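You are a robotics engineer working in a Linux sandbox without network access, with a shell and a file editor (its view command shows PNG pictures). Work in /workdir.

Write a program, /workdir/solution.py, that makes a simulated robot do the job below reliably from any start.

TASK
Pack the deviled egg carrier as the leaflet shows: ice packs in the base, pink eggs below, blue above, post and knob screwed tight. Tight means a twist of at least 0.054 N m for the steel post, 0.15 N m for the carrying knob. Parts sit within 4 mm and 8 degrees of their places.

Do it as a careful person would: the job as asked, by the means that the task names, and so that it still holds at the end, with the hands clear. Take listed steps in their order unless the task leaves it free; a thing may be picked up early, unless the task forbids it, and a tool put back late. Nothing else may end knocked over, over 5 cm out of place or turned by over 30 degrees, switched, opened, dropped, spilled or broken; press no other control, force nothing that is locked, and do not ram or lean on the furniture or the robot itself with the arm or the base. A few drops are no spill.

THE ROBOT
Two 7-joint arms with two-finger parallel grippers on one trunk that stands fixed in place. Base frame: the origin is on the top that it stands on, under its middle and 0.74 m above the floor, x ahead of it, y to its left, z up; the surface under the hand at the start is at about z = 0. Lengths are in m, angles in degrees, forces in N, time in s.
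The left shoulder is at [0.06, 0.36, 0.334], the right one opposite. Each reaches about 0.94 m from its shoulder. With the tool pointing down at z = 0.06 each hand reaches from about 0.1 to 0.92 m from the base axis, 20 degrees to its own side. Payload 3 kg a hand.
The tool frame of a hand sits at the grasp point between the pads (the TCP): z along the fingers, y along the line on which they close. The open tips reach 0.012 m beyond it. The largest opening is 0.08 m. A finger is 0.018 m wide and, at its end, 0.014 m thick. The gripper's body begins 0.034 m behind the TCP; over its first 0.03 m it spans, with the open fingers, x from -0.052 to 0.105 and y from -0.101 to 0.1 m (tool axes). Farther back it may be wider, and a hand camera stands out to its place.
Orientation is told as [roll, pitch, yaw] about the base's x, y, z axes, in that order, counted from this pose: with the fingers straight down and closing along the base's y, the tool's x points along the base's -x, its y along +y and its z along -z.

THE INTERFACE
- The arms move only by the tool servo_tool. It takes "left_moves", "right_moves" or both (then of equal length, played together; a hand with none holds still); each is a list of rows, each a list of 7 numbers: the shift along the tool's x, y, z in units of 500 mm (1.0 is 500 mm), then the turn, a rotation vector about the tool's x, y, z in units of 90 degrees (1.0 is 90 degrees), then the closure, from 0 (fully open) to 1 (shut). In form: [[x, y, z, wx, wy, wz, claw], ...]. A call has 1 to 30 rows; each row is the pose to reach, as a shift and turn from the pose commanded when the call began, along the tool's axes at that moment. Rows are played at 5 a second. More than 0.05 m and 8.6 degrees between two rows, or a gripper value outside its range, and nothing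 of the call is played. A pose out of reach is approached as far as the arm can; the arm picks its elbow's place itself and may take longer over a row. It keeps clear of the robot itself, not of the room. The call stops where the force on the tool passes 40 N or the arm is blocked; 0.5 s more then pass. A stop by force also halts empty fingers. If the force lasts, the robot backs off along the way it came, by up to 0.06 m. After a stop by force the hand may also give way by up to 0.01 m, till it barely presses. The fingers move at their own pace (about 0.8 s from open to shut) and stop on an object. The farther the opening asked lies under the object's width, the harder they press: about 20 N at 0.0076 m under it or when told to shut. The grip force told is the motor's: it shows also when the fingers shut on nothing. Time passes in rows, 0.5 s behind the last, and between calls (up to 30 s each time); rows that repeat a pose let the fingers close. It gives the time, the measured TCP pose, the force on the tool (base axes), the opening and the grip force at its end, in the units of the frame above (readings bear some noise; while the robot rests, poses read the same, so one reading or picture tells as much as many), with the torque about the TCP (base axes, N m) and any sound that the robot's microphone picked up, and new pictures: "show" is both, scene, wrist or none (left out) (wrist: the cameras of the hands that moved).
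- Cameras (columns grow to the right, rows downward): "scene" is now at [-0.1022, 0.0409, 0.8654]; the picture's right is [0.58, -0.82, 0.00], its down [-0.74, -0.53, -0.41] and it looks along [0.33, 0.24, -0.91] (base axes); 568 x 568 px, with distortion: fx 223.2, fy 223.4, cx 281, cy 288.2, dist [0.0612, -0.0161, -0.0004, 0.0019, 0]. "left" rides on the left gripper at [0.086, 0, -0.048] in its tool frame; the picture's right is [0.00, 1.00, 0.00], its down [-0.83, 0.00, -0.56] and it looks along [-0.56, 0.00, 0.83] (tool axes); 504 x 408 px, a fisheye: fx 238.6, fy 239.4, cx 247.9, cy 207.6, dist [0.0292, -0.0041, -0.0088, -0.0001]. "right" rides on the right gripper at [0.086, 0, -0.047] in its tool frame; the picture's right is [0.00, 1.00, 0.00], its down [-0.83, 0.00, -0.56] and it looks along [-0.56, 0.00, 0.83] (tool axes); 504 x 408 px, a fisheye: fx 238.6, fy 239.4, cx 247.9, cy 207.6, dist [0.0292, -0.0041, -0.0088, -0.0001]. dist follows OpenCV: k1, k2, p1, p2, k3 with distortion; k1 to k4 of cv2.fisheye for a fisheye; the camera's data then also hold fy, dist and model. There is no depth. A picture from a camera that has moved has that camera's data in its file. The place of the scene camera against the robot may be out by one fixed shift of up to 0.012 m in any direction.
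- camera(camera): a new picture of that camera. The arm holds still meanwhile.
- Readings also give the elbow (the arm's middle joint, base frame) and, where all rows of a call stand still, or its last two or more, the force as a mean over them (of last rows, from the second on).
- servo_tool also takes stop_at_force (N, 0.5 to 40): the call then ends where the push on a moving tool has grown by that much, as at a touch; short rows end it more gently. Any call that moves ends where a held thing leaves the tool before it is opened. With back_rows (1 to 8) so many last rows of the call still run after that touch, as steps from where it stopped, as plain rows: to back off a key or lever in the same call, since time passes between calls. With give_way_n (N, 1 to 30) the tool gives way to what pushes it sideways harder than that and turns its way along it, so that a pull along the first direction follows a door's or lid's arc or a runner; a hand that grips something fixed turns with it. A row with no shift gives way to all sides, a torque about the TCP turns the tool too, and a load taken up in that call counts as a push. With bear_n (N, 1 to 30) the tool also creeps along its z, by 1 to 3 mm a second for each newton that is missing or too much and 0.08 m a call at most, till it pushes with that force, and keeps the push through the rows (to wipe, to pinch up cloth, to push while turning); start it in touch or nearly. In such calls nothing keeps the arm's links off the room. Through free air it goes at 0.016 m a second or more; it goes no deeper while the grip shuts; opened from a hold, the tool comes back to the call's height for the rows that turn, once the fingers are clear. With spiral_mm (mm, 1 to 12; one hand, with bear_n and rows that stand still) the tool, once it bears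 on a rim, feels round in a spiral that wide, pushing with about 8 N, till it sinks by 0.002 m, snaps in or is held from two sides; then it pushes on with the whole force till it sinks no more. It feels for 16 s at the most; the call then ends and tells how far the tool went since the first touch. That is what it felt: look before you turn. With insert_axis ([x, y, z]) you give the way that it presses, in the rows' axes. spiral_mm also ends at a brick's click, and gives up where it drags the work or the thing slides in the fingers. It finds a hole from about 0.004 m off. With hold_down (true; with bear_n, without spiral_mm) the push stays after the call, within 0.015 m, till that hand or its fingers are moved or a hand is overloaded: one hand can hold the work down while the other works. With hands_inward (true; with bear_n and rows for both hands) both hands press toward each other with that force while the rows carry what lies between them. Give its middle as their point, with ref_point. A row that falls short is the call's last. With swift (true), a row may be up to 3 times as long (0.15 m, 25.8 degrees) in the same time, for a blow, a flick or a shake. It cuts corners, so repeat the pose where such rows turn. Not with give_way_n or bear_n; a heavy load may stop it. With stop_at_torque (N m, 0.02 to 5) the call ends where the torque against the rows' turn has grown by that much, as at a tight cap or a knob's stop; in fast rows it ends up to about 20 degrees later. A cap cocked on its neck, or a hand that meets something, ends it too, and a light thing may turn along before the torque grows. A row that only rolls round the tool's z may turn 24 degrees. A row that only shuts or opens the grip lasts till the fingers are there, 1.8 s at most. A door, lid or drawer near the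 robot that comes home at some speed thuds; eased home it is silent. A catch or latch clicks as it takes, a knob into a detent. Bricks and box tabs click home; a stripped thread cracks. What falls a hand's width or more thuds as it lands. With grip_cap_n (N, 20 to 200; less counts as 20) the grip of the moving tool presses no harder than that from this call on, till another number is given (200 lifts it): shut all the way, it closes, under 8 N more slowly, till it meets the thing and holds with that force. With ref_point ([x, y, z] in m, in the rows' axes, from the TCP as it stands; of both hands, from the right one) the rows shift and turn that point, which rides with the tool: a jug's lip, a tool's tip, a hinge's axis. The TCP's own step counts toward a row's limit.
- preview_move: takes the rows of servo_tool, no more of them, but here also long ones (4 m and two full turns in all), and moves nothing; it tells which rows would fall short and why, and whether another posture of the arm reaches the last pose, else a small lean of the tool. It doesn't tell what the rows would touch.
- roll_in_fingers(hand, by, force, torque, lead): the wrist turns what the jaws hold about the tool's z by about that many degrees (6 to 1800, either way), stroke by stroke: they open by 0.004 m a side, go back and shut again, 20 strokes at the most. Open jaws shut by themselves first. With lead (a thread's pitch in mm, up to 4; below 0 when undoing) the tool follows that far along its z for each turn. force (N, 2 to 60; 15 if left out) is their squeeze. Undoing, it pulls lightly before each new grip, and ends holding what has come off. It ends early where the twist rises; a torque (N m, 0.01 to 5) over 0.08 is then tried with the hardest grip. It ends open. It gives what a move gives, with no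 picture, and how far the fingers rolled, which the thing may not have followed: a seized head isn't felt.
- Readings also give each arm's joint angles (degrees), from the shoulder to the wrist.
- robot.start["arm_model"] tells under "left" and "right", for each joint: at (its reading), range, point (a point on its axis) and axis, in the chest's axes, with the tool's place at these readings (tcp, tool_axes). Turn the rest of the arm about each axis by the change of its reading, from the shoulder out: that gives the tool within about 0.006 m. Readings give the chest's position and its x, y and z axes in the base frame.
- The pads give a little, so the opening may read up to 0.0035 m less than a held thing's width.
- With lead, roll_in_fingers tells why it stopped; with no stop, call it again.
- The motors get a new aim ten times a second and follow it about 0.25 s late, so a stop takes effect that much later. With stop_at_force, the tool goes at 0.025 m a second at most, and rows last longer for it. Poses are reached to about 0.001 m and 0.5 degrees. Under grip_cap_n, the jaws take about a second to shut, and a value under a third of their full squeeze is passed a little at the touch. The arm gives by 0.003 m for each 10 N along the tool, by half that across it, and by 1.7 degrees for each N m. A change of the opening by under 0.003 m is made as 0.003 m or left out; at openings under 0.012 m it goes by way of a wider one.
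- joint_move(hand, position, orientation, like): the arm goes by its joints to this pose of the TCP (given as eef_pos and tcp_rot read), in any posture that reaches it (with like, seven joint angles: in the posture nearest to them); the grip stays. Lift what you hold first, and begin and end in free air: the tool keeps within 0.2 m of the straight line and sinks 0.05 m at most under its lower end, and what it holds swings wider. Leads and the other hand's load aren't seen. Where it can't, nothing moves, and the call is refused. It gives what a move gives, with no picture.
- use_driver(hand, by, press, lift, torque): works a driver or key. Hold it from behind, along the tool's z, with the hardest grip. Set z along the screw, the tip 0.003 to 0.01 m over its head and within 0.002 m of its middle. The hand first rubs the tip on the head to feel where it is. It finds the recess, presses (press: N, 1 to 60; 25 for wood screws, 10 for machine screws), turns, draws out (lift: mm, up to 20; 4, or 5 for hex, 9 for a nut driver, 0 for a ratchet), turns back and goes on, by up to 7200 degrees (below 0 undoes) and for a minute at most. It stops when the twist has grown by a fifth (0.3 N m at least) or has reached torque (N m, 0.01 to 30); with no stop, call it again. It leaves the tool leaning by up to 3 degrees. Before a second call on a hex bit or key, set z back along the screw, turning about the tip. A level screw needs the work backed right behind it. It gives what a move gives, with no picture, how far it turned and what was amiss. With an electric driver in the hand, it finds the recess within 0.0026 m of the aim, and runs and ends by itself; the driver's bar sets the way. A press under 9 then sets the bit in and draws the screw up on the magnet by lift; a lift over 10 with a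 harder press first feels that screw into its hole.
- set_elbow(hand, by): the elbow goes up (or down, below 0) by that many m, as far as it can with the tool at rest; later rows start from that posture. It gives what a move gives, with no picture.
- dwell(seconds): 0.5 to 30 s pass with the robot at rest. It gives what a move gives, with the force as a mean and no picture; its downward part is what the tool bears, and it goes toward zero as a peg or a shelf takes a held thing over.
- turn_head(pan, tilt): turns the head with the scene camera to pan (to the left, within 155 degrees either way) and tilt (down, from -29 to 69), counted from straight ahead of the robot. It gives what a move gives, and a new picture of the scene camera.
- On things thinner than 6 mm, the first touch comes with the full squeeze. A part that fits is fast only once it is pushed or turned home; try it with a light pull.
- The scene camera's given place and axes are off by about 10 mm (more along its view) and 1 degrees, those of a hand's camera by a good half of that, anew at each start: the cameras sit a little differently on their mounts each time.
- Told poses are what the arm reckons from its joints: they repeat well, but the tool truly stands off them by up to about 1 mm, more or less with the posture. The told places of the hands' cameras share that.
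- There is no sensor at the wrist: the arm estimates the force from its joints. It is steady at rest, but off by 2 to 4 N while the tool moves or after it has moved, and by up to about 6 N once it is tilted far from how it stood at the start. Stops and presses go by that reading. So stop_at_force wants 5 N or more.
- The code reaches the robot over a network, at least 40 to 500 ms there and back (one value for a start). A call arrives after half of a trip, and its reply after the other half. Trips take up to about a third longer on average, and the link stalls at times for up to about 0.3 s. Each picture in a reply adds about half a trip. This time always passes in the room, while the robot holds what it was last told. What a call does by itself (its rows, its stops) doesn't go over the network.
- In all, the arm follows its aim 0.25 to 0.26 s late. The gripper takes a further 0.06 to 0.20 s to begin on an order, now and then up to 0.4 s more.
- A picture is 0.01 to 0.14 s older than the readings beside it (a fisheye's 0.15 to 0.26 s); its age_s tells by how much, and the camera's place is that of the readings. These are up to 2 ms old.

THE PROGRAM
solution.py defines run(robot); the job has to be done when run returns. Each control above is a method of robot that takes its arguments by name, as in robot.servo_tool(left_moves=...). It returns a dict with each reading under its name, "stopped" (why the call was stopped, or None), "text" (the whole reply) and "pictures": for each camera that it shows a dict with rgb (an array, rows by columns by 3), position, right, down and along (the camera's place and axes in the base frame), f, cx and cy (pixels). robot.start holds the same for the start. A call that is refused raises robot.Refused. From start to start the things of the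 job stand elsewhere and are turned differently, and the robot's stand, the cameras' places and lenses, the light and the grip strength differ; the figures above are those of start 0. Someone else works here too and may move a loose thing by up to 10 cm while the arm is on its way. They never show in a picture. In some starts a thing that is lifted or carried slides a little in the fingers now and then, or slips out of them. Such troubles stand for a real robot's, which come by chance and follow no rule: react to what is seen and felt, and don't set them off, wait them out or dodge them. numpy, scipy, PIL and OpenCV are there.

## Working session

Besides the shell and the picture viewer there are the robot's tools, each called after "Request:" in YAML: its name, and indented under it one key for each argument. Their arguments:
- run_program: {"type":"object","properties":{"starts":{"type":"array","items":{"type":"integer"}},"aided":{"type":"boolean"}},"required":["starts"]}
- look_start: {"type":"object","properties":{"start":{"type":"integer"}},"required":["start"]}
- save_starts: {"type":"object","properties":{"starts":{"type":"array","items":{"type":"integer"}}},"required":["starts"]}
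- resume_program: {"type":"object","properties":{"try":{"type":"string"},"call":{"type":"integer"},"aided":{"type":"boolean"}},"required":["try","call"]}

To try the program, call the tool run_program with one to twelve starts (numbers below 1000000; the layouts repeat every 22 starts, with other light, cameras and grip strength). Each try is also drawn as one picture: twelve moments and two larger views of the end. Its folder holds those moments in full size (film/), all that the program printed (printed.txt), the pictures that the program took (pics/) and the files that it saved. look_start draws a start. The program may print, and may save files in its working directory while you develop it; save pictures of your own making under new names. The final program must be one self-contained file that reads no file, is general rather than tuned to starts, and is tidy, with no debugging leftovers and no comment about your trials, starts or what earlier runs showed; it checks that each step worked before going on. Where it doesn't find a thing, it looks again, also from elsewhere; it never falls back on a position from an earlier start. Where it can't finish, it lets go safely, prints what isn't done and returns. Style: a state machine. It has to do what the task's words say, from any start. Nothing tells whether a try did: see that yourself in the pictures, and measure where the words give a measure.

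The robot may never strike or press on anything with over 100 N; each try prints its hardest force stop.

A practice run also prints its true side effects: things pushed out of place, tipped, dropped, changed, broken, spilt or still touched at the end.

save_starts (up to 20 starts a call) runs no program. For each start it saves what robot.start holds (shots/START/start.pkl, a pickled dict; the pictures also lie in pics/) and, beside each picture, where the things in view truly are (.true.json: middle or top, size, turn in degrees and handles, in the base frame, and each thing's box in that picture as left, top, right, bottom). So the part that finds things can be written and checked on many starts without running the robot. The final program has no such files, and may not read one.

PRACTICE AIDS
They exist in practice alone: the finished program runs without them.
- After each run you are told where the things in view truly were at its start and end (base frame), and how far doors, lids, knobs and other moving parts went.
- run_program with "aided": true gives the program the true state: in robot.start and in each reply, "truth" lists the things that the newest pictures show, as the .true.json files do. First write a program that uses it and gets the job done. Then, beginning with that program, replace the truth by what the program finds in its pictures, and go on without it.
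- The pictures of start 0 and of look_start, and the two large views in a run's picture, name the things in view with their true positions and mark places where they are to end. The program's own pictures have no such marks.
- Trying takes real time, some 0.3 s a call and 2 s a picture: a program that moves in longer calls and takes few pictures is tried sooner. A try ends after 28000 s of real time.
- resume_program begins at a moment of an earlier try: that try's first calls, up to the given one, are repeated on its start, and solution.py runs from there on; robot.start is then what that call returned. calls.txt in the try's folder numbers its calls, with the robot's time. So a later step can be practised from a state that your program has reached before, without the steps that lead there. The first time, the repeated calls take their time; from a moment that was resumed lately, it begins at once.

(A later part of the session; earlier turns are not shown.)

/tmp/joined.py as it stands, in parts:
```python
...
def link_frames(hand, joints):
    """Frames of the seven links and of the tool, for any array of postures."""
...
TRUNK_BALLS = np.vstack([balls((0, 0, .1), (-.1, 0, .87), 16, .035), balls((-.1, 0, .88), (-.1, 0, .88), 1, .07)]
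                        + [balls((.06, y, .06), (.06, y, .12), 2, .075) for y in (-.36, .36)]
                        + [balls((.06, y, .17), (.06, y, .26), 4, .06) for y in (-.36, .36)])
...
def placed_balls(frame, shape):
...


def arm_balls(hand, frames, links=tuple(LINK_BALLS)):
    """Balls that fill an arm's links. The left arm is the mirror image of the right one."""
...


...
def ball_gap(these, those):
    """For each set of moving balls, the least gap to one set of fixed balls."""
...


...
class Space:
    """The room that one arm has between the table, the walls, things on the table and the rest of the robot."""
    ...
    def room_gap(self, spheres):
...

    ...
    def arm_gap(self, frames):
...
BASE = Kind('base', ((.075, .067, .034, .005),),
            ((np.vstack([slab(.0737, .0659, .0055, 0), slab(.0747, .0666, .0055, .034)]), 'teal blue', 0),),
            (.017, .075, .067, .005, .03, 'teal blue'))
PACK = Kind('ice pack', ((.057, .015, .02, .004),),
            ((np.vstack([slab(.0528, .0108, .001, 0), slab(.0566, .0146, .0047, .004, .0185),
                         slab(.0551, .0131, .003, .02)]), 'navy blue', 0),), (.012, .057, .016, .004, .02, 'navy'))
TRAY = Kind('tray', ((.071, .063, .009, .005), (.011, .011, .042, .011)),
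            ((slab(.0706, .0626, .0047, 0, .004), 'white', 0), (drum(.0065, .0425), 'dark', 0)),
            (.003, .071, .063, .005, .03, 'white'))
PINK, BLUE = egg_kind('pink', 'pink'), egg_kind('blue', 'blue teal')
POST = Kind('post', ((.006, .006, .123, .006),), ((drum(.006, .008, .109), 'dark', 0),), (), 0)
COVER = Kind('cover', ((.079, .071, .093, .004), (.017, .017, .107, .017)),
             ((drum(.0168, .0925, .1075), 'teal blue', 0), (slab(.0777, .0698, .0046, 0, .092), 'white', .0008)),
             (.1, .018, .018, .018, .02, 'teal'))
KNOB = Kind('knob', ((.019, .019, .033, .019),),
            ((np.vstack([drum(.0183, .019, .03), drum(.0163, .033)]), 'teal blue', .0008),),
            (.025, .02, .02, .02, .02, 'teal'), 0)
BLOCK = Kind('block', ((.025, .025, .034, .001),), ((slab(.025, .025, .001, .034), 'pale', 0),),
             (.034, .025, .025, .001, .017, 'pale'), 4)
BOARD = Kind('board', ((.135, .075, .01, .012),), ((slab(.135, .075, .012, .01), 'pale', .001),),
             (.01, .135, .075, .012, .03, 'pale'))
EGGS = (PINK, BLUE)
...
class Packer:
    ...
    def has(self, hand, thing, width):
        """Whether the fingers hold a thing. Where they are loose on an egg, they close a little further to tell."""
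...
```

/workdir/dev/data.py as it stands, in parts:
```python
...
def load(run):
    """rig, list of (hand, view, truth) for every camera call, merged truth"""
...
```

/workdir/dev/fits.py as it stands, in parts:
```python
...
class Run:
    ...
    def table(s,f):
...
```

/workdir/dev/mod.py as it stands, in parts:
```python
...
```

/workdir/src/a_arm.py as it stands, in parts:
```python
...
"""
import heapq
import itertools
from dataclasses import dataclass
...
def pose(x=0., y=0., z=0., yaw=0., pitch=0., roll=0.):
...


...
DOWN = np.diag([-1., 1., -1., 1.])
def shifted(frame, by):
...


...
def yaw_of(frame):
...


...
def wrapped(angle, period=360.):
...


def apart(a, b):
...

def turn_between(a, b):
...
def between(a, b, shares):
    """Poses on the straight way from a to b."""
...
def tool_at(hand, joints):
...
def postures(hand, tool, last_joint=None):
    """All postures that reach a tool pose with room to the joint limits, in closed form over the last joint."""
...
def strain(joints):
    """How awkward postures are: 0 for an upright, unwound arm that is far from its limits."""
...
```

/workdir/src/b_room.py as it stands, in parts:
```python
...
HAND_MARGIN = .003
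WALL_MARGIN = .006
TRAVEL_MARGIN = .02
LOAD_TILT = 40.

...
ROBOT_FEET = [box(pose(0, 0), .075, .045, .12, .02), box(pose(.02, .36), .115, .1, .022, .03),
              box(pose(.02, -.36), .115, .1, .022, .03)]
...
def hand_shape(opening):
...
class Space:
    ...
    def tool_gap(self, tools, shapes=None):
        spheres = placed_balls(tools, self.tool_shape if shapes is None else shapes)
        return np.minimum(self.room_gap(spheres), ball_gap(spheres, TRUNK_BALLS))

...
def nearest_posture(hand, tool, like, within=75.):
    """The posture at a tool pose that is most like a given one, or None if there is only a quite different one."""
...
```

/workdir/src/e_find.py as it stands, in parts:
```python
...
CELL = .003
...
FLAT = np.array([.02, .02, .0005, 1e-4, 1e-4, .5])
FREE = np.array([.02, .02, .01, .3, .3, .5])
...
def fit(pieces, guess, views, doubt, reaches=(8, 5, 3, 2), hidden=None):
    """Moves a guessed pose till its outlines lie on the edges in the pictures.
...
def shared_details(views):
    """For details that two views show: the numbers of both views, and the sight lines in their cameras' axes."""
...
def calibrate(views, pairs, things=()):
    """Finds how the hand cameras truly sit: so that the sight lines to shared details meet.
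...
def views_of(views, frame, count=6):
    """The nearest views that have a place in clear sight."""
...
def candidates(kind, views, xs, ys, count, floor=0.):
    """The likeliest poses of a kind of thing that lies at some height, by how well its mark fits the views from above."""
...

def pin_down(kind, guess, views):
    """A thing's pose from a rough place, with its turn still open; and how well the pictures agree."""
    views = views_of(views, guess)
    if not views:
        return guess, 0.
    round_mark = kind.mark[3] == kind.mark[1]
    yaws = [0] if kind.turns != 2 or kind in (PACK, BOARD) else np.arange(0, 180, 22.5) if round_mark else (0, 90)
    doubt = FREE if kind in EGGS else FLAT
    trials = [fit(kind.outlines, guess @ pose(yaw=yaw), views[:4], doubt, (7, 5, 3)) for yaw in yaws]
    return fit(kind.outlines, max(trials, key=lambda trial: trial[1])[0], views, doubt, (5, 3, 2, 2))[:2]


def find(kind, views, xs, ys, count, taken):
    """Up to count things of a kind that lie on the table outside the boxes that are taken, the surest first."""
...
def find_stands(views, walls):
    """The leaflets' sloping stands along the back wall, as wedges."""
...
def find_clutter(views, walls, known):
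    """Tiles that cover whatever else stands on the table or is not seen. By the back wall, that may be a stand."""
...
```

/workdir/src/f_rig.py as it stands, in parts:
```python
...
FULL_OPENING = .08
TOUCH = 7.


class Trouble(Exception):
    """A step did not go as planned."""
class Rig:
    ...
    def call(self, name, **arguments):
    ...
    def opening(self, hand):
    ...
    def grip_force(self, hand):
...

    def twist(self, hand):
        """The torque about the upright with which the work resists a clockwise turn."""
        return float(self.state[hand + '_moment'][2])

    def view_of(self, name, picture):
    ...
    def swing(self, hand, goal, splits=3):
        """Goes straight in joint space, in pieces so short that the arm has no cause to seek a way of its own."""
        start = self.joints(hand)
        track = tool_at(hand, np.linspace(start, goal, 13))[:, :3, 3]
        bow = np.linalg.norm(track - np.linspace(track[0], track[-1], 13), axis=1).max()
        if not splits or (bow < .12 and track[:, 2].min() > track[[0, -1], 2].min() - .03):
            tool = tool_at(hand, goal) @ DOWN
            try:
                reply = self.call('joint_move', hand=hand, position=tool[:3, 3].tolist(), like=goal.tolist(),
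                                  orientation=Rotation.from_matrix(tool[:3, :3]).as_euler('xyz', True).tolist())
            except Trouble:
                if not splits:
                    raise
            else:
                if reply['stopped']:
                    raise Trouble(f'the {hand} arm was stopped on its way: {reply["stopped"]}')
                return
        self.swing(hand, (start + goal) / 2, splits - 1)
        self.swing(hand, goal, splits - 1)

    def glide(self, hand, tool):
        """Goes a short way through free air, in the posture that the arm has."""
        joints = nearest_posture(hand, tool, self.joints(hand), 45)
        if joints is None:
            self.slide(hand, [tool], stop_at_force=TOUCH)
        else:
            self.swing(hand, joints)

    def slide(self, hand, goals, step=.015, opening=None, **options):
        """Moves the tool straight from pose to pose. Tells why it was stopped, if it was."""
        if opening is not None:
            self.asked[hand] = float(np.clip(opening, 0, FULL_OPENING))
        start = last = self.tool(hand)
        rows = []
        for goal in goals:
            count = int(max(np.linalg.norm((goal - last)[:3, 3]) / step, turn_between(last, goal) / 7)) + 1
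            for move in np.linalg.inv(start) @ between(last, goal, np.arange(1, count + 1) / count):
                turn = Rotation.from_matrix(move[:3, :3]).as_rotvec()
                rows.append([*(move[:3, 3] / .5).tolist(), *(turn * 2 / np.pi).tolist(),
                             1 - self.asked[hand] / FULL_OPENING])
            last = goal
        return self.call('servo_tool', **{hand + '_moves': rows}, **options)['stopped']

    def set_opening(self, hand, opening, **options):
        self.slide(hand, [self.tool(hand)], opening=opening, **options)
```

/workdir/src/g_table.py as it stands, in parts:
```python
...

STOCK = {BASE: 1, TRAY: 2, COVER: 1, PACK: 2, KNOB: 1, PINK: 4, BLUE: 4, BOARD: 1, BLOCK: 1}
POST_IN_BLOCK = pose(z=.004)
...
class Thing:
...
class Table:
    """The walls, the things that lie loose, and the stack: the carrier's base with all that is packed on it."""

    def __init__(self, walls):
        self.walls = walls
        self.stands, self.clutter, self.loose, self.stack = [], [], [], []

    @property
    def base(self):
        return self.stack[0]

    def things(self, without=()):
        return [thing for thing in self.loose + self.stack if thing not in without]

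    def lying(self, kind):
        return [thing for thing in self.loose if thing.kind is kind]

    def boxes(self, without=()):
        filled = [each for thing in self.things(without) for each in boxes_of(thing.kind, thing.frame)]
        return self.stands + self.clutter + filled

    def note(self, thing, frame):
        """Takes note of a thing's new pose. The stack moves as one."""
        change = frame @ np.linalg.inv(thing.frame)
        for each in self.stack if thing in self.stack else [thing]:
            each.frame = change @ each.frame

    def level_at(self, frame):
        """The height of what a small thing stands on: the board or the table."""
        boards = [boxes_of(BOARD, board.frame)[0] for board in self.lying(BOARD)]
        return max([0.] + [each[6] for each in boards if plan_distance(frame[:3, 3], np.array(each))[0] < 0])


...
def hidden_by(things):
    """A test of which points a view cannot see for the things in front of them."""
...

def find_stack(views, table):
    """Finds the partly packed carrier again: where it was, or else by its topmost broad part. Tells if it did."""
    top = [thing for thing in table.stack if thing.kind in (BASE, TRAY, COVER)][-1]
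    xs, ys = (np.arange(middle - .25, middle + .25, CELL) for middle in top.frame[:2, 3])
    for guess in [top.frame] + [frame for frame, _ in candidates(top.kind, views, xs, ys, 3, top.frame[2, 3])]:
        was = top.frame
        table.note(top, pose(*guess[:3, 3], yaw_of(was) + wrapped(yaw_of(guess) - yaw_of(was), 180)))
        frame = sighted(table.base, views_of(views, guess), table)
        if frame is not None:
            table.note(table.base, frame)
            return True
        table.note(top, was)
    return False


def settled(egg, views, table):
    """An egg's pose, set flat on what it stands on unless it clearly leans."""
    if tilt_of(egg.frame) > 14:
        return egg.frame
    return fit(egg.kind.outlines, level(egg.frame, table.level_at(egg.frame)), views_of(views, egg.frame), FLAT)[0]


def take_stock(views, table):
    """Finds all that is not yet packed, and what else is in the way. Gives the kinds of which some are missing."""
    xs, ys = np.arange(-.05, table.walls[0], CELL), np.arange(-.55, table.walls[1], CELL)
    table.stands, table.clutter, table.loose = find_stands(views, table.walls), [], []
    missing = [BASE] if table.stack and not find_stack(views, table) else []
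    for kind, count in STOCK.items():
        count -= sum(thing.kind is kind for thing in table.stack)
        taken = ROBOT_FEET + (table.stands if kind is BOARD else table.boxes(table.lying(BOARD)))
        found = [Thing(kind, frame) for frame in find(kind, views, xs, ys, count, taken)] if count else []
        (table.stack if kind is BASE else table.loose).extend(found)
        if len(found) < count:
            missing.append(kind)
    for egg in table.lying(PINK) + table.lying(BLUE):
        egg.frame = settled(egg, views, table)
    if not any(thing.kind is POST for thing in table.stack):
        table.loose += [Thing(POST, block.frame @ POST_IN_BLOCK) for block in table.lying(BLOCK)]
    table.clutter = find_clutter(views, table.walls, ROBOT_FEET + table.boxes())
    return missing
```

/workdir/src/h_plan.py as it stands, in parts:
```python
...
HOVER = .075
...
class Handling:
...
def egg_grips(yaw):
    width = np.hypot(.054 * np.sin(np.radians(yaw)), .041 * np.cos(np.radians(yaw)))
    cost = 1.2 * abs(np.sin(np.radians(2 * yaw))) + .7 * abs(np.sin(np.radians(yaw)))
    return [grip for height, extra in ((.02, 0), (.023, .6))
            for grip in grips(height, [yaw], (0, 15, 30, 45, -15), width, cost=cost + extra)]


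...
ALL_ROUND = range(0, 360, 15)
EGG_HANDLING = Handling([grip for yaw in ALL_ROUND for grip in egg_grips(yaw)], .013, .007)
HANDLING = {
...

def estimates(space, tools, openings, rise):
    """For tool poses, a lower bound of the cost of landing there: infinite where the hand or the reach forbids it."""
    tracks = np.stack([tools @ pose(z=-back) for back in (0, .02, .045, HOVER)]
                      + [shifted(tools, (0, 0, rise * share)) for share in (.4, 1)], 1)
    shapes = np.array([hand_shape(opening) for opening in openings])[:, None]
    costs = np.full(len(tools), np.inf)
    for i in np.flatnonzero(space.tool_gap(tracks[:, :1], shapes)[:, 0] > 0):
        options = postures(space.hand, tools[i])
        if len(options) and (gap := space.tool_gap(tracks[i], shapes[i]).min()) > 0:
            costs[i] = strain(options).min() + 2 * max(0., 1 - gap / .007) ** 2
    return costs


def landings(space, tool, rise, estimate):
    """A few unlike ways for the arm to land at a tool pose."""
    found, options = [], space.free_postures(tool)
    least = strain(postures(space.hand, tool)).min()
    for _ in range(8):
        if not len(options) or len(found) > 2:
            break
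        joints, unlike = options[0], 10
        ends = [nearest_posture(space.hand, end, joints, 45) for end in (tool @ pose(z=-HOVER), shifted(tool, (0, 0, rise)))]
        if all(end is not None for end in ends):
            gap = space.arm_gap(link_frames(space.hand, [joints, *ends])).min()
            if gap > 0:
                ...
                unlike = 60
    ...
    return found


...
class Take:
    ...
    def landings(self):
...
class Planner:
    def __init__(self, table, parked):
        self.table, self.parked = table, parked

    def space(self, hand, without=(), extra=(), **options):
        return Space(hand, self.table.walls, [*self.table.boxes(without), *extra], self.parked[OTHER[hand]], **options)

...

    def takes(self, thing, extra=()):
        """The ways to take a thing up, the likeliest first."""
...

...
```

Request:
resume_program:
  try: "031_start0"
  call: 613
  aided: true

```text
start 0: the program ran to its end; ended at 1303 s after 77 calls; force stops 0; side effects: none; picture: runs/040_start0/film.png
truly, at the start (base frame, m): carrier base middle [0.301, 0.43, 0.017], turned -89.0 degrees; ice pack middle [0.414, 0.416, 0.01], turned -83.0 degrees; ice pack middle [0.47, 0.419, 0.01], turned -90.0 degrees; egg tray middle [0.183, 0.202, 0.021], turned -4.0 degrees; pink deviled egg middle [0.382, 0.609, 0.026], turned 149.0 degrees; pink deviled egg middle [0.311, 0.766, 0.016], turned -42.0 degrees; pink deviled egg middle [0.298, 0.646, 0.026], turned 96.0 degrees; egg tray middle [0.424, 0.264, 0.021], turned -88.0 degrees; blue deviled egg middle [0.27, 0.562, 0.026], turned 85.0 degrees; blue deviled egg middle [0.144, 0.465, 0.016], turned -64.0 degrees; blue deviled egg middle [0.168, 0.662, 0.016], turned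 -176.0 degrees; blue deviled egg middle [0.42, 0.535, 0.016], turned 173.0 degrees; clear cover middle [0.545, 0.069, 0.054], turned 107.0 degrees; steel post middle [0.238, 0.073, 0.066], turned -78.0 degrees; carrying knob middle [0.389, 0.041, 0.017], turned 161.0 degrees; blue dye cup middle [0.472, -0.143, 0.038], turned -90.0 degrees
truly, at the end (base frame, m): carrier base middle [0.405, 0.456, 0.017], turned 108.0 degrees; egg tray middle [0.183, 0.202, 0.021], turned -4.0 degrees; pink deviled egg middle [0.359, 0.481, 0.047], turned 105.0 degrees; pink deviled egg middle [0.382, 0.407, 0.047], turned -71.0 degrees; pink deviled egg middle [0.426, 0.503, 0.047], turned 109.0 degrees; pink deviled egg middle [0.45, 0.43, 0.047], turned -76.0 degrees; egg tray middle [0.405, 0.456, 0.049], turned 108.0 degrees; blue deviled egg middle [0.271, 0.563, 0.026], turned 86.0 degrees; blue deviled egg middle [0.144, 0.465, 0.016], turned -64.0 degrees; blue deviled egg middle [0.472, 0.763, 0.016], turned 137.0 degrees; clear cover middle [0.545, 0.069, 0.054], turned 107.0 degrees; steel post middle [0.405, 0.456, 0.082], turned -178.0 degrees; carrying knob middle [0.389, 0.041, 0.017], turned 161.0 degrees; serving board middle [0.352, 0.631, 0.005], turned -90.0 degrees; leaflet middle [0.633, 0.442, 0.133], turned -90.0 degrees; wooden block middle [0.238, 0.073, 0.017], turned -78.0 degrees
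[('egg t', -83.0, 0.049), ('steel', -8.0, 0.082)]
[0.16, 0.17, 0.28, 0.23, 0.22, 0.34, 0.25, 0.18, 0.18] [('egg t', -83.0, 0.049), ('steel', -8.0, 0.082)]
[0.01, -0.01, 0.24, 0.26, 0.15, 0.26, 0.17, 0.14, 0.1] [('egg t', -83.0, 0.049), ('steel', -9.0, 0.082)]
[-0.05, -0.06, 0.31, 0.21, 0.15, 0.3, 0.14, 0.11, 0.09] [('egg t', -84.0, 0.049), ('steel', -10.0, 0.082)]
[0.09, 0.09, 0.2, 0.16, 0.06, 0.26, 0.18, 0.16, 0.11] [('egg t', -85.0, 0.049), ('steel', -11.0, 0.082)]
[0.13, 0.23, 0.22, 0.08, 0.13, 0.12, -0.08, -0.06, 0.06] [('egg t', -132.0, 0.049), ('steel', -58.0, 0.082)]
open [0.07, 0.07, 0.2, 0.1, 0.12]
0.1 the twist at the wrist rose to the torque asked for ['fingers rolled: 1.0', 'strokes: 2'] [('egg t', -147.0, 0.049), ('steel', -72.0, 0.082)]
0.1 the twist at the wrist rose to the torque asked for ['fingers rolled: 2.0', 'strokes: 2'] [('egg t', -147.0, 0.049), ('steel', -72.0, 0.082)]
0.15 the twist at the wrist rose to the torque asked for ['fingers rolled: 2.0', 'strokes: 2'] [('egg t', -147.0, 0.049), ('steel', -72.0, 0.082)]
0.2 None ['fingers rolled: 180.0', 'strokes: 3'] [('egg t', 108.0, 0.049), ('steel', -178.0, 0.082)]
calls 78 real 269 cpu 2
```

```bash
cd /workdir && export OMP_NUM_THREADS=1 && python3 - <<'E'
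import pickle,glob,collections,re
c=collections.Counter(); snd=collections.Counter()
for f in glob.glob('runs/03[1-9]*/log.pkl')+glob.glob('runs/040*/log.pkl'):
    for name,k,r in pickle.load(open(f,'rb')):
        if isinstance(r,str): c['REF '+re.sub(r'[-\d.]+','#',r)[:200]]+=1; continue
        if r.get('stopped'): c[name+': '+re.sub(r'[-\d.]+','#',r['stopped'])[:200]]+=1
        for key in r:
            if 'sound' in key or 'heard' in key: snd[(key,re.sub(r'[-\d.]+','#',str(r[key]))[:80])]+=1
        if name=='roll_in_fingers': keys=[x for x in r if not x.startswith(('left','right'))]
for k,v in c.most_common(): print(v,k)
print(snd); print(keys)
E
cat dev/data.py dev/t_job.py; head -3 runs/031_start0/calls.txt
```

```text
100 servo_tool: stopped in row # (left hand): the held thing left the tool; the commanded pose is now the measured one
47 servo_tool: stopped in row # (left hand): the force on the tool changed by as much as was asked; the commanded pose now lies on the row's line, as far along as the tool got
22 servo_tool: stopped in row # (right hand): the force on the tool changed by as much as was asked; the commanded pose now lies on the row's line, as far along as the tool got
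14 servo_tool: stopped in row # (right hand): the held thing left the tool; the commanded pose is now the measured one
13 REF it found no way there; nothing moved
7 roll_in_fingers: the twist at the wrist rose to the torque asked for
1 servo_tool: stopped in row # (left hand): the force on the tool passed its limit at # N (the readings are from after the stop); the commanded pose is now the measured one
Counter()
['stopped', 'text', 'time', 'chest position', 'chest axes', 'head pan, tilt', 'fingers rolled', 'strokes', 'truth', 'pictures']
import sys; sys.path.insert(0,'/workdir/dev')
from mod import *
class Fake:
    Refused=Exception
    def __init__(s,start): s.start=start
def load(run):
    """rig, list of (hand, view, truth) for every camera call, merged truth"""
    log=pickle.load(open(f'/workdir/runs/{run}/log.pkl','rb')); rig=Rig(Fake(log[0][2])); out=[]; T={}
    first=[rig.view_of(h,log[0][2]['pictures'][h]) for h in HANDS]
    for name,k,r in log:
        if isinstance(r,str): continue
        rig.state.update(r)
        if name=='camera':
            v=rig.view_of(k['camera'],r['pictures'][k['camera']]); v.hand=k['camera']; v.truth=r.get('truth'); v.tool=rig.tool(v.hand) if v.hand in HANDS else None; v.t=rig.state['time']; out.append(v)
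            for t in r.get('truth') or []: T[(t['name'],tuple(np.round(t['centre'],2)))]=t
    return rig,first,out,list(T.values())
RUNS=sorted(os.path.basename(os.path.dirname(f)) for f in glob.glob('/workdir/runs/02[456]*/log.pkl'))
def ready(run):
    rig,first,V,T=load(run); f=f'/workdir/runs/{run}/fix.pkl'; S=[v for v in V if v.tool[2,3]>.24]
    if not os.path.exists(f):
        calibrate(S); pickle.dump({h:rig.cameras[h].fix for h in HANDS},open(f,'wb'))
    for h,x in pickle.load(open(f,'rb')).items(): rig.cameras[h].fix=x
    for v in V+first: v.aim()
    learn_wood(S)
    return rig,S,[v for v in V if v.tool[2,3]<=.24],T
KINDS={'carrier base':BASE,'ice pack':PACK,'egg tray':TRAY,'pink deviled egg':PINK,'blue deviled egg':BLUE,'steel post':POST,'clear cover':COVER,'carrying knob':KNOB,'wooden block':BLOCK,'serving board':BOARD}
def tpose(t): return pose(*t['centre'][:2],t['foot_top_z'][0],t['yaw'])
def overlay(v,pieces,F,scale=4,pad=14,size=380):
    P=[outline(v,carried(F,p))[0] for p,*_ in pieces]; uv=v.project(np.vstack(P)); lo=uv.min(0)-pad; hi=uv.max(0)+pad; scale=size/(hi-lo).max(); c=(lo+hi)/2
    M=np.array([[scale,0,size/2-c[0]*scale],[0,scale,size/2-c[1]*scale]]); im=cv2.warpAffine(v.rgb,M,(size,size),flags=cv2.INTER_CUBIC)
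    im=np.uint8(255*(im/max(np.percentile(im,99),1)).clip(0,1)**.8)
    for p in uv: cv2.circle(im,tuple(np.int32((M@np.r_[p,1])*16)),20,(255,0,0),-1,cv2.LINE_AA,4)
    return im
import sys; sys.path.insert(0,'/workdir/dev')
from t_plan import *
def desc(p):
    z=p.take.tool; return f"{p.hand[0].upper()}:{p.thing.kind.name.split()[-1] if p.thing.kind not in EGGS else p.thing.kind.name[0]}{'' if tilt_of(z)<3 else '/%d'%tilt_of(z)}{'F' if abs(p.take.hover[4])>100 else ''}{'f' if abs(p.put.hover[4])>100 else ''}({p.cost:.1f})"
def apply(tb,p,joints,P):
    F=p.put.tool@np.linalg.inv(p.grip.tool); tb.note(p.thing,level(F,0.)); joints.update(P); joints[p.hand]=p.put.hover
def sim(n):
    tb=world(n); P=parks(tb); pl=Planner(tb,P); joints=dict(P); out=[]; t0=time.time(); worst=0
    while len(tb.stack)<=len(STEPS) and len(out)<30:
        t=time.time(); p,step=next_move(pl,joints); worst=max(worst,time.time()-t)
        if p is None: out.append('STUCK '+STEPS[len(tb.stack)-1].name); break
        apply(tb,p,joints,P)
        if step:
            p.thing.frame=min(free_seats(step,tb),key=lambda F:apart(F,p.thing.frame)); tb.loose.remove(p.thing); tb.stack.append(p.thing); out.append(desc(p))
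        else: out.append('*'+desc(p)+(str(p.thing.frame[:2,3].round(2)) if p.thing.kind is BASE else ''))
    print(n,f'{time.time()-t0:.0f}s/{worst:.0f}s',len(out),' '.join(o for o in out if o[0] in '*S' or float(o.split('(')[1].split(')')[0])>2.9 or 'f(' in o or 'F' in o),flush=True)
if __name__=='__main__':
    for n in map(int,sys.argv[1:]): sim(n)
1 1.2 s joint_move
2 3.8 s joint_move
3 6.3 s joint_move
```

```bash
cd /workdir && export OMP_NUM_THREADS=1 && python3 - <<'E'
import pickle,glob,collections,re,numpy as np
for f in sorted(glob.glob('runs/03[1-9]*/log.pkl')):
    L=pickle.load(open(f,'rb'))
    for i,(name,k,r) in enumerate(L):
        if isinstance(r,str):
            prev=[x for x in L[:i] if not isinstance(x[2],str)][-1][2]; h=k['hand']
            print(f[5:16],i,'REF',h,np.round(prev[h+'_eef_pos'],3),np.round(prev[h+'_joint angles']),'->',np.round(k['position'],3),np.round(k['orientation']),np.round(k['like']))
        elif r.get('stopped') and 'passed its limit' in r['stopped']:
            print(f,i,r['stopped'],r['left_eef_pos'],{a:b for a,b in k.items() if 'moves' not in a})
E
sed -n 1,40p dev/t_plan.py | cut -c1-220; cat dev/mod.py
```

```text
031_start2/ 48 REF left [0.42 0.33 0.6 ] [  8. -30.  -2. 108.  -1. 102.   6.] -> [0.451 0.394 0.098] [ 12.   0. -91.] [ -18.    5.   14.  164.    8.   -0. -103.]
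runs/031_start2/log.pkl 103 stopped in row 2 (left hand): the force on the tool passed its limit at 40 N (the readings are from after the stop); the commanded pose is now the measured one [0.3791, 0.4506, 0.0385] {'stop_at_force': 7.0}
import sys; sys.path.insert(0,'/workdir/dev')
from mod import *
BYNAME={k.name:k for k in (*STOCK,POST)}
def world(n):
    w=pickle.load(open(f'/workdir/worlds/{n}.pkl','rb')); tb=Table(w['walls']); tb.stands,tb.clutter=w['stands'],w['clutter']
    th=[Thing(BYNAME[k],F) for k,F in w['things']]; tb.stack,tb.loose=th[:1],th[1:]; return tb
def parks(tb):
    out={}
    for h in HANDS:
        Q=Space(h,tb.walls,[]).free_postures(pose(.42,.33 if h=='left' else -.5,.6)@DOWN,.01); out[h]=Q[0]
    return out
def picture(tb,extra=()):
    xs,ys=np.arange(0,tb.walls[0],CELL),np.arange(-.35,tb.walls[1],CELL); im=np.full((len(xs),len(ys),3),40,np.uint8)
    def draw(b,col):
        P=carried(pose(b[0],b[1],0,np.degrees(b[2])),slab(b[3],b[4],max(b[5],1e-4),0)); cv2.polylines(im,[np.int32(np.c_[(ys[-1]-P[:,1])/CELL,(xs[-1]-P[:,0])/CELL]*16)],True,col,1,cv2.LINE_AA,4)
    for b in ROBOT_FEET+tb.stands+tb.clutter: draw(b,(130,130,130))
    for t in tb.things():
        for b in boxes_of(t.kind,t.frame): draw(b,{PINK:(255,120,160),BLUE:(90,160,255),BASE:(0,255,200)}.get(t.kind,(230,230,230)))
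    for b in extra: draw(b,(255,255,0))
    return im
if __name__=='__main__':
    ims=[]
    for n in range(22):
        tb=world(n); t=time.time(); W=work_places(tb); print(n,tb.base.frame[:2,3],round(time.time()-t,1),[(F[:2,3].round(2).tolist(),[b.kind.name for b in B]) for F,B in W[:1]])
        if W and apart(W[0][0],tb.base.frame)>0: ims.append(picture(tb,boxes_of(BASE,W[0][0]))); cv2.putText(ims[-1],str(n),(3,15),0,.5,(255,255,0))
    sheet(ims,cols=4)
"""Concatenate src modules and exec them: from mod import *"""
import glob,sys,pickle,time,json,os
_src=''.join(open(f).read() for f in sorted(glob.glob('/workdir/src/*.py')))
open('/tmp/joined.py','w').write(_src)
exec(compile(_src,'/tmp/joined.py','exec'))
np.set_printoptions(precision=3,suppress=True,linewidth=180)
def sheet(ims,out='/workdir/v/a.png',cols=2):
    ims=[np.dstack([i]*3) if i.ndim==2 else i for i in ims]
    h=max(i.shape[0] for i in ims); w=max(i.shape[1] for i in ims); cols=min(cols,len(ims)); rows=-(-len(ims)//cols)
    o=np.zeros((h*rows,w*cols,3),np.uint8)
    for k,i in enumerate(ims): o[k//cols*h:k//cols*h+i.shape[0],k%cols*w:k%cols*w+i.shape[1]]=i
    cv2.imwrite(out,o[...,::-1])
def start_of(s): return pickle.load(open(f'/workdir/shots/{s}/start.pkl','rb'))Traceback (most recent call last):
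  File "<stdin>", line 7, in <module>
KeyError: 'left_eef_pos'
```

```bash
cd /workdir && export OMP_NUM_THREADS=1 && python3 - <<'E'
import pickle,glob,collections,re,numpy as np
for f in sorted(glob.glob('runs/03[1-9]*/log.pkl')):
    L=pickle.load(open(f,'rb')); S={}
    for i,(name,k,r) in enumerate(L):
        if isinstance(r,str):
            h=k['hand']
            print(f[5:16],i,'REF',h,np.round(S[h+'_eef_pos'],3),np.round(S[h+'_joint angles']),'->',np.round(k['position'],3),np.round(k['orientation']),np.round(k['like']))
        else: S.update(r)
E
python3 dev/calls.py 031_start2 96 106 | cut -c1-260; head -12 runs/031_start2/notes.txt
```

```text
031_start2/ 48 REF left [0.42 0.33 0.6 ] [  8. -30.  -2. 108.  -1. 102.   6.] -> [0.451 0.394 0.098] [ 12.   0. -91.] [ -18.    5.   14.  164.    8.   -0. -103.]
031_start2/ 227 REF left [0.181 0.438 0.092] [-38.   9.  23. 163. 160. -25.   1.] -> [0.171 0.439 0.054] [ -0. -15. 176.] [-26.  17.  13. 164. 151. -17.  12.]
031_start2/ 229 REF left [0.177 0.438 0.073] [-34.  13.  20. 163. 154. -21.   9.] -> [0.171 0.439 0.054] [ -0. -15. 176.] [-26.  17.  13. 164. 151. -17.  12.]
031_start2/ 230 REF left [0.177 0.438 0.073] [-34.  13.  20. 163. 154. -21.   9.] -> [0.174 0.438 0.063] [ -0. -15. 177.] [-30.  15.  17. 163. 153. -19.  10.]
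031_start2/ 232 REF left [0.176 0.439 0.068] [-33.  14.  20. 164. 153. -20.  11.] -> [0.174 0.438 0.063] [ -0. -15. 177.] [-30.  15.  17. 163. 153. -19.  10.]
031_start2/ 267 REF left [0.181 0.438 0.093] [-42.   9.  26. 163. 159. -25.   2.] -> [0.171 0.438 0.054] [ -0. -15. 174.] [-27.  16.  16. 164. 148. -17.  15.]
031_start2/ 269 REF left [0.177 0.438 0.073] [-37.  13.  24. 164. 152. -21.  10.] -> [0.171 0.438 0.054] [ -0. -15. 174.] [-27.  16.  16. 164. 148. -17.  15.]
031_start2/ 270 REF left [0.177 0.438 0.073] [-37.  13.  24. 164. 152. -21.  10.] -> [0.174 0.438 0.063] [ -0. -15. 175.] [-32.  14.  20. 164. 150. -19.  13.]
031_start2/ 271 REF left [0.177 0.438 0.073] [-37.  13.  24. 164. 152. -21.  10.] -> [0.176 0.438 0.068] [ -0. -15. 175.] [-34.  14.  22. 164. 151. -20.  11.]
031_start2/ 306 REF left [0.181 0.438 0.092] [-43.   9.  28. 163. 159. -25.   2.] -> [0.17  0.438 0.054] [ -0. -15. 174.] [-27.  16.  17. 165. 147. -17.  16.]
031_start2/ 308 REF left [0.177 0.438 0.073] [-38.  12.  25. 164. 152. -21.  11.] -> [0.17  0.438 0.054] [ -0. -15. 174.] [-27.  16.  17. 165. 147. -17.  16.]
031_start2/ 309 REF left [0.177 0.438 0.073] [-38.  12.  25. 164. 152. -21.  11.] -> [0.174 0.438 0.063] [ -0. -15. 175.] [-33.  14.  21. 164. 149. -19.  13.]
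031_start2/ 310 REF left [0.177 0.438 0.073] [-38.  12.  25. 164. 152. -21.  11.] -> [0.176 0.438 0.068] [ -0. -15. 175.] [-35.  13.  23. 164. 151. -20.  12.]
96 156 servo l 3r [0, 0, -30] w35  p [420.9, 452.6, 53.4] [0.0, 20.2, 9.9] F [2.2, 0.9, -0.8] w35.3 g0.1  
97 157 joint l  p [436.2, 455.4, 94.5] [-0.1, 20.3, 10.0] F [3.0, -1.7, 0.4] w35.3 g0.1  
98 cam
99 160 servo l 1r [0, 0, 0] w0  p [436.2, 455.5, 94.7] [-0.1, 20.3, 9.9] F [3.0, -1.7, 0.5] w0.0 g16.1  
100 162 joint l  p [376.4, 449.0, 112.2] [-0.1, -0.1, -30.3] F [1.5, -0.4, 1.3] w0.0 g15.7  
101 cam
102 164 joint l  p [379.5, 449.5, 62.8] [-0.1, 0.0, -30.2] F [1.3, 0.9, 0.1] w0.0 g16.6  
103 166 servo l 2r [0, 0, 27] w0 stop7.0 p [379.1, 450.6, 38.5] [0.0, -0.1, -29.8] F [0.5, 0.3, -0.1] w0.0 g0.0 stopped in row 2 (left hand): the force on the tool passed its limit a 
104 172 servo l 28r [0, 0, 0] w0 bear3 inse[0.0017453283658983088, -0.0, 0.9999984769132877] p [379.9, 450.2, 38.6] [0.0, -0.1, -29.8] F [3.3, -0.9, 3.2] w0.0 g0.1  
105 173 servo l 3r [0, -1, -29] w0  p [378.4, 450.0, 67.4] [0.0, -0.1, -29.8] F [1.1, -0.4, -1.0] w0.0 g0.2  
106 174 joint l  p [376.5, 450.0, 112.2] [-0.1, -0.1, -30.2] F [-0.3, 0.2, -0.2] w0.0 g0.0  
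  27    42 s  PLAN right ice pack at [ 0.419  0.422 -0.   ] lean 15 width 0.029 cost 2.8 
  42    72 s  ice pack let go 1.8 mm short
  43    72 s     off by [-0.6  0.3 -0.9] mm, turned 0.4, tilted 1.3
  43    72 s  PLAN left ice pack at [ 0.472  0.42  -0.   ] lean 12 width 0.029 cost 2.0 to [0.178 0.738]
  48 refused it found no way there; nothing moved
  63   110 s  ice pack (moved) let go 2.2 mm short
  64   110 s  PLAN left ice pack at [0.159 0.72  0.   ] lean 15 width 0.029 cost 2.4 
  80   133 s  ice pack let go -0.6 mm short
  81   133 s     off by [ 1.7 -0.8 -0.7] mm, turned -0.4, tilted 1.8
  81   133 s  PLAN left base at [ 0.303  0.44  -0.   ] lean 20 width 0.024 cost 0.5 to [0.41 0.45]
  97   157 s  base (moved) let go -1.5 mm short
  98   157 s  PLAN left tray at [ 0.422  0.266 -0.   ] lean 0 width 0.021 cost 0.3 
```

```bash
cd /workdir && export OMP_NUM_THREADS=1 && python3 - <<'E'
import sys; sys.path.insert(0,'dev')
from mod import *
sp=Space('left',np.array([.72,.95]),[],opening=.041)
for q in ([-38,9,23,163,160,-25,1],[-34,13,20,163,154,-21,9],[-33,14,20,164,153,-20,11],[-30,15,17,163,153,-19,10],[-26,17,13,164,151,-17,12],[-18,5,14,164,8,0,-103]):
    fr=link_frames('left',q); T=fr[7]; S=placed_balls(T,sp.tool_shape)
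    print(q,T[:3,3],'tool-trunk',ball_gap(S,TRUNK_BALLS).round(4),'links-trunk',[ball_gap(arm_balls('left',fr,(k,)),TRUNK_BALLS).round(3) for k in (3,4,5)],'arm',sp.arm_gap(fr).round(4),'room',sp.room_gap(S).round(4))
# all successful joint moves: least gaps
import glob
G=[]
for f in glob.glob('runs/0[23]*/log.pkl'):
    St={}
    for name,k,r in pickle.load(open(f,'rb')):
        if isinstance(r,str): continue
        St.update(r)
        if name=='joint_move':
            h=k['hand']; q=np.array(St[h+'_joint angles']); fr=link_frames(h,q); s=Space(h,np.array([9,9.]),[],opening=.04)
            G.append((ball_gap(placed_balls(fr[7],s.tool_shape),TRUNK_BALLS),ball_gap(arm_balls(h,fr,(3,4,5)),TRUNK_BALLS),*q))
G=np.array(G); print(len(G)); print(G[np.argsort(G[:,0])[:6]]); print(G[np.argsort(G[:,1])[:6]])
E
```

```text
[-38, 9, 23, 163, 160, -25, 1] [0.178 0.436 0.092] tool-trunk 0.0293 links-trunk [np.float64(0.238), np.float64(0.161), np.float64(0.071)] arm 0.04 room 0.04
[-34, 13, 20, 163, 154, -21, 9] [0.179 0.441 0.072] tool-trunk 0.0265 links-trunk [np.float64(0.235), np.float64(0.158), np.float64(0.071)] arm 0.04 room 0.04
[-33, 14, 20, 164, 153, -20, 11] [0.17  0.436 0.068] tool-trunk 0.0183 links-trunk [np.float64(0.232), np.float64(0.15), np.float64(0.064)] arm 0.04 room 0.04
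[-30, 15, 17, 163, 153, -19, 10] [0.177 0.438 0.062] tool-trunk 0.0224 links-trunk [np.float64(0.233), np.float64(0.155), np.float64(0.069)] arm 0.04 room 0.04
[-26, 17, 13, 164, 151, -17, 12] [0.164 0.438 0.054] tool-trunk 0.0101 links-trunk [np.float64(0.229), np.float64(0.145), np.float64(0.06)] arm 0.04 room 0.0287
[-18, 5, 14, 164, 8, 0, -103] [0.448 0.395 0.095] tool-trunk 0.196 links-trunk [np.float64(0.239), np.float64(0.156), np.float64(0.191)] arm 0.04 room 0.04
2633
[[  0.022   0.067 -37.6    12.5    24.9   164.1   152.    -20.7    10.6  ]
 [  0.023   0.068 -32.9    13.8    19.5   163.5   152.9   -19.9    10.7  ]
 [  0.023   0.067 -36.9    12.6    24.    163.9   152.4   -20.8    10.2  ]
 [  0.025   0.069 -34.3    12.8    20.5   163.3   154.5   -20.9     8.6  ]
 [  0.029   0.051 119.8   -21.3   -46.4   157.5   -23.7    39.9    15.6  ]
 [  0.03    0.01   53.3     3.5    21.7   157.5    -3.6    19.5     2.6  ]]
[[   0.051    0.01   130.3     -7.3    -53.1    150.1    -10.1     34.6      7.4  ]
 [   0.03     0.01    53.3      3.5     21.7    157.5     -3.6     19.5      2.6  ]
 [   0.124    0.013   77.4    -10.8      1.3    139.8    -22.3     44.    -104.9  ]
 [   0.124    0.013   77.6    -10.7      1.1    139.7    -22.3     44.    -104.9  ]
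 [   0.124    0.013   77.8    -10.7      0.9    139.6    -22.3     44.1   -104.9  ]
 [   0.124    0.013   77.9    -10.7      0.8    139.7    -22.5     44.1   -104.9  ]]
```

```bash
cd /workdir && cp -r src /tmp/src_c6 && python3 - <<'E'
import re
def sub(path, old, new, count=1):
    s=open(path).read(); assert s.count(old)>=1, (path, old); open(path,'w').write(s.replace(old,new,count))
# room
sub('src/b_room.py','WALL_MARGIN = .006\n','WALL_MARGIN = .006\nTRUNK_MARGIN = .025\n')
sub('src/b_room.py','np.minimum(self.room_gap(spheres), ball_gap(spheres, TRUNK_BALLS))','np.minimum(self.room_gap(spheres), ball_gap(spheres, TRUNK_BALLS) - TRUNK_MARGIN)')
# planner
sub('src/h_plan.py','''    width = np.hypot(.054 * np.sin''','''    width = np.hypot(.0537 * np.sin''')
sub('src/h_plan.py','''EGG_HANDLING = Handling([grip for yaw in ALL_ROUND for grip in egg_grips(yaw)], .013, .007)''',
'''EGG_HANDLING = Handling([grip for yaw in ALL_ROUND if abs(wrapped(yaw, 90)) < 20 for grip in egg_grips(yaw)], .013, .007)''')
s=open('src/h_plan.py').read()
a=s.index('def estimates(space'); b=s.index('def landings(space')
s=s[:a]+s[b:]
s=s.replace('''        self.table, self.parked = table, parked

''','''        self.table, self.parked = table, parked
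        self.shunned = []  # hands and tool poses at which something went wrong

''')
s=s.replace('''    def takes(self, thing, extra=()):''','''    def estimates(self, space, tools, openings, rise):
        """For tool poses, a lower bound of the cost of landing there: infinite where hand or reach forbid it."""
        tracks = np.stack([tools @ pose(z=-back) for back in (0, .02, .045, HOVER)]
                          + [shifted(tools, (0, 0, rise * share)) for share in (.4, 1)], 1)
        shapes = np.array([hand_shape(opening) for opening in openings])[:, None]
        costs = np.full(len(tools), np.inf)
        for i in np.flatnonzero(space.tool_gap(tracks[:, :1], shapes)[:, 0] > 0):
            options = postures(space.hand, tools[i])
            if len(options) and (gap := space.tool_gap(tracks[i], shapes[i]).min()) > 0:
                setbacks = sum(hand == space.hand and apart(tool, tools[i]) < .02 and turn_between(tool, tools[i]) < 25
                               for hand, tool in self.shunned)
                costs[i] = strain(options).min() + 2 * max(0., 1 - gap / .007) ** 2 + setbacks ** 2
        return costs

    def takes(self, thing, extra=()):''')
s=re.sub(r'(?<![.\w])(?<!def )estimates\(', 'self.estimates(', s)
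open('src/h_plan.py','w').write(s)

# table
s=open('src/g_table.py').read()
a=s.index('    def note(self'); b=s.index('    def level_at')
s=s[:a]+'''    def note(self, thing, frame, alone=False):
        """Takes note of a thing's new pose. The stack moves as one, or else only from that part upward."""
        change = frame @ np.linalg.inv(thing.frame)
        for each in self.stack[self.stack.index(thing) * alone:] if thing in self.stack else [thing]:
            each.frame = change @ each.frame

'''+s[b:]
a=s.index('def find_stack'); b=s.index('def settled')
s=s[:a]+'''def find_stack(views, table):
    """Finds the partly packed carrier again by its topmost broad part, where it was or nearby. Tells if it did."""
    top = table.top
    was, middle = top.frame, top.frame[:3, 3]
    xs, ys = (np.arange(each - .25, each + .25, CELL) for each in middle[:2])
    guesses = [guess @ pose(yaw=yaw) for guess, _ in candidates(top.kind, views, xs, ys, 3, middle[2])
               for yaw in (range(0, 180, 15) if top.kind is COVER else (0,))]
    best, most = was, .35
    for guess in [was] + guesses:
        table.note(top, pose(*guess[:3, 3], yaw_of(was) + wrapped(yaw_of(guess) - yaw_of(was), 180)))
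        hidden = hidden_by([thing for thing in table.stack if thing is not top])
        frame, agreement, count = fit(top.kind.outlines, top.frame, views_of(views, guess), FLAT, hidden=hidden)
        if agreement > most and count > 30:
            best, most = frame, agreement + .1 * (guess is was)
    table.note(top, best)
    return best is not was


def find_astray(kind, views, table):
    """A thing that lies on the carrier without being packed, in a list; or none."""
    top = table.top
    floor = top.frame[2, 3] + (.006 if top.kind is BASE else .003 if top.kind is TRAY else .092)
    xs, ys = (np.arange(each - .09, each + .09, CELL) for each in top.frame[:2, 3])
    for guess, _ in candidates(kind, views, xs, ys, 6, floor):
        if not any(thing.kind is kind and np.linalg.norm((thing.frame - guess)[:3, 3]) < .025 for thing in table.things()):
            frame, agreement = pin_down(kind, guess, views, FREE)
            if agreement > .45 and apart(frame, guess) < .015:
                return [Thing(kind, frame)]
    return []


'''+s[b:]
s=s.replace('''    def things(self, without=()):''','''    @property
    def top(self):
        return [thing for thing in self.stack if thing.kind in (BASE, TRAY, COVER)][-1]

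    def things(self, without=()):''')
a=s.index('def take_stock')
s=s[:a]+'''def take_stock(views, table):
    """Finds all that is not yet packed, and what else is in the way. Gives the kinds of which some are missing."""
    xs, ys = np.arange(-.05, table.walls[0], CELL), np.arange(-.55, table.walls[1], CELL)
    table.stands, table.clutter, table.loose = find_stands(views, table.walls), [], []
    missing = [BASE] if table.stack and not find_stack(views, table) else []
    for kind, count in STOCK.items():
        count -= sum(thing.kind is kind for thing in table.stack)
        taken = ROBOT_FEET + (table.stands if kind is BOARD else table.boxes(table.lying(BOARD)))
        found = [Thing(kind, frame) for frame in find(kind, views, xs, ys, count, taken)] if count else []
        for egg in found if kind in EGGS else ():
            egg.frame = settled(egg, views, table)
        if len(found) < count and table.stack and kind not in (BOARD, BLOCK):
            found += find_astray(kind, views, table)
        (table.stack if kind is BASE else table.loose).extend(found)
        if len(found) < count:
            missing.append(kind)
    if not any(thing.kind is POST for thing in table.stack):
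        table.loose += [Thing(POST, block.frame @ POST_IN_BLOCK) for block in table.lying(BLOCK)]
    table.clutter = find_clutter(views, table.walls, ROBOT_FEET + table.boxes())
    return missing
'''
s=s.replace('STOCK = {BASE: 1, TRAY: 2, COVER: 1, PACK: 2, KNOB: 1, PINK: 4, BLUE: 4, BOARD: 1, BLOCK: 1}','STOCK = {BASE: 1, TRAY: 2, COVER: 1, PACK: 2, KNOB: 1, BOARD: 1, PINK: 4, BLUE: 4, BLOCK: 1}')
open('src/g_table.py','w').write(s)
sub('src/e_find.py','def pin_down(kind, guess, views):','def pin_down(kind, guess, views, doubt):')
sub('src/e_find.py','    doubt = FREE if kind in EGGS else FLAT\n','')
sub('src/e_find.py','pin_down(kind, guess, views)\n            if agreement','pin_down(kind, guess, views, FREE if kind in EGGS else FLAT)\n            if agreement')

# rig
s=open('src/f_rig.py').read()
s=s.replace('TOUCH = 7.\n','TOUCH = 7.\nLIGHT_GRIP = .35\nLEFT_THE_TOOL = \'left the tool\'\n')
s=s.replace('''    def twist(self, hand):
        """The torque about the upright with which the work resists a clockwise turn."""
        return float(self.state[hand + '_moment'][2])
''','''    def pinching(self, hand):
        """Whether the fingers press on something. A light grip shows only in some of the readings."""
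        for _ in range(6):
            if self.grip_force(hand) >= LIGHT_GRIP:
                return self.opening(hand) > .005
            self.call('dwell', seconds=.5)
        return False

    def move(self, hand, name, arguments):
        """Makes a move, and takes it up again if a light grip was mistaken for a lost one. Tells why it was stopped."""
        for _ in range(5):
            stopped = self.call(name, **arguments())['stopped']
            if not (stopped and LEFT_THE_TOOL in stopped and self.pinching(hand)):
                break
        return stopped
''')
a=s.index('        if not splits or (bow'); 
s=s[:a]+'''        if not splits or (bow < .12 and track[:, 2].min() > track[[0, -1], 2].min() - .03):
            tool = tool_at(hand, goal) @ DOWN
            angles = Rotation.from_matrix(tool[:3, :3]).as_euler('xyz', True)
            try:
                stopped = self.move(hand, 'joint_move', lambda: dict(
                    hand=hand, position=tool[:3, 3].tolist(), orientation=angles.tolist(), like=goal.tolist()))
            except Trouble:
                if not splits:
                    raise
            else:
                if stopped:
                    raise Trouble(f'the {hand} arm was stopped on its way: {stopped}')
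                return
        self.swing(hand, (start + goal) / 2, splits - 1)
        self.swing(hand, goal, splits - 1)

    def glide(self, hand, tool):
        """Goes a short way through free air, if it can in the posture that the arm has."""
        joints = nearest_posture(hand, tool, self.joints(hand), 45)
        if joints is not None:
            with contextlib.suppress(Trouble):
                return self.swing(hand, joints, splits=0)
        self.slide(hand, [tool], stop_at_force=2 * TOUCH)

    def rows(self, hand, goals, step):
        start = last = self.tool(hand)
        rows = []
        for goal, length in zip(goals, np.broadcast_to(step, len(goals))):
            count = int(max(np.linalg.norm((goal - last)[:3, 3]) / length, turn_between(last, goal) / 7)) + 1
            for move in np.linalg.inv(start) @ between(last, goal, np.arange(1, count + 1) / count):
                turn = Rotation.from_matrix(move[:3, :3]).as_rotvec()
                rows.append([*(move[:3, 3] / .5).tolist(), *(turn * 2 / np.pi).tolist(),
                             1 - self.asked[hand] / FULL_OPENING])
            last = goal
        return rows

    def slide(self, hand, goals, step=.015, **options):
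        """Moves the tool straight from pose to pose, in rows of some length. Tells why it was stopped, if it was."""
        return self.move(hand, 'servo_tool', lambda: {hand + '_moves': self.rows(hand, goals, step), **options})

    def set_opening(self, hand, opening, **options):
        self.asked[hand] = float(np.clip(opening, 0, FULL_OPENING))
        self.call('servo_tool', **{hand + '_moves': self.rows(hand, [self.tool(hand)], 1.)}, **options)
'''
open('src/f_rig.py','w').write(s)
sub('src/a_arm.py','import heapq\n','import contextlib\nimport heapq\n')
sub('dev/data.py','calibrate(S);','calibrate(S,shared_details(S));')
E
export OMP_NUM_THREADS=1; (python3 dev/t_job.py 0 1 2 3 4 5 6 7 8 9 10 > /tmp/tj1.txt 2>&1 &); python3 dev/t_job.py 11 12 13 14 15 16 17 18 19 20 21 > /tmp/tj2.txt 2>&1; sleep 20; cat /tmp/tj1.txt /tmp/tj2.txt | cut -c1-250
```

```text
0 15s/2s 18 L:packf(3.4) *L:b(1.3) *L:base/20(0.5)[0.41 0.45] L:tray/24(4.2) *L:b/44(8.1)
1 18s/4s 17 *R:base(0.3)[0.34 0.13] L:p/29(3.8) L:b/14(3.6) R:b/14(4.3) *L:knob/12(1.5)
2 14s/9s 8 L:pack/12f(4.5) *L:base/19(0.6)[0.41 0.45] STUCK pink egg
3 28s/8s 18 L:pack/15(3.3) L:pack/11f(4.9) *L:b/26(3.3) *L:base/19(0.6)[0.41 0.46] L:p/12(3.2) L:p/44(3.6) *R:tray/24(1.7) L:knobF(3.5)
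4 17s/3s 17 L:pack/12f(3.9) *L:base/20(0.6)[0.41 0.45] L:p/52(3.0) *R:knob/12(1.3)
5 15s/2s 17 *R:base(0.1)[0.35 0.14] *R:p/44(6.0) R:b/14(3.2) L:b/45(3.1)
6 37s/24s 17 *L:base/9(0.5)[0.38 0.54] L:p/44(3.9) *R:tray/12(2.9)
7 20s/2s 18 *R:p/17(2.5) *L:b/44(3.8) *L:knob/12(0.9)
8 15s/3s 18 *R:b/30(1.7) *R:base(0.3)[0.36 0.15] *R:p/44(5.5) L:b/21(6.1)
9 17s/4s 17 *L:b/33(1.6) *R:base(0.2)[0.35 0.14] L:b/14(3.5) L:b/45(3.3)
10 7s/2s 9 *L:pack/11(3.6) L:pack/12f(4.2) *L:base/20(0.7)[0.41 0.45] STUCK pink egg
11 17s/2s 17 L:packf(2.5) L:pack/11(3.6) *L:base/19(0.7)[0.42 0.43] *R:knob/24(1.3)
12 16s/2s 18 *L:b/22(3.8) *R:base/9(2.7)[0.4  0.32] *L:b/44(2.1)
13 8s/2s 9 *R:b/12(2.2) *R:base(0.3)[0.33 0.12] L:p/15(3.1) STUCK pink egg
14 16s/3s 17 L:pack/19f(3.8) *L:base/19(0.5)[0.42 0.44] L:p/44(5.5) L:b/44(4.2) *R:knob/23(1.5)
15 16s/4s 17 *L:base/9(0.6)[0.37 0.55] L:p/44(3.7) L:tray/24(4.5) *R:knob/11(0.8)
16 44s/28s 17 L:pack/19f(4.4) *L:base/20(1.7)[0.41 0.45] L:p/44(3.7) *R:tray/24(1.4) L:b/14(3.1)
17 52s/33s 19 *R:b/14(1.6) *L:b/14(2.5) *L:p/15F(8.7) L:b/10(3.7) *L:knob/23(1.3)
18 15s/2s 16 *R:base(0.3)[0.36 0.15]
19 17s/4s 17 L:pack(3.0) L:pack/19f(4.4) *L:base/19(1.1)[0.42 0.43] L:tray/24(3.9) *R:knob/24(1.3)
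20 4s/1s 8 *L:base/19(1.0)[0.36 0.56] STUCK pink egg
21 18s/2s 16 R:b/14(4.3) R:b/44(4.2) *L:knob/23(1.6)
```

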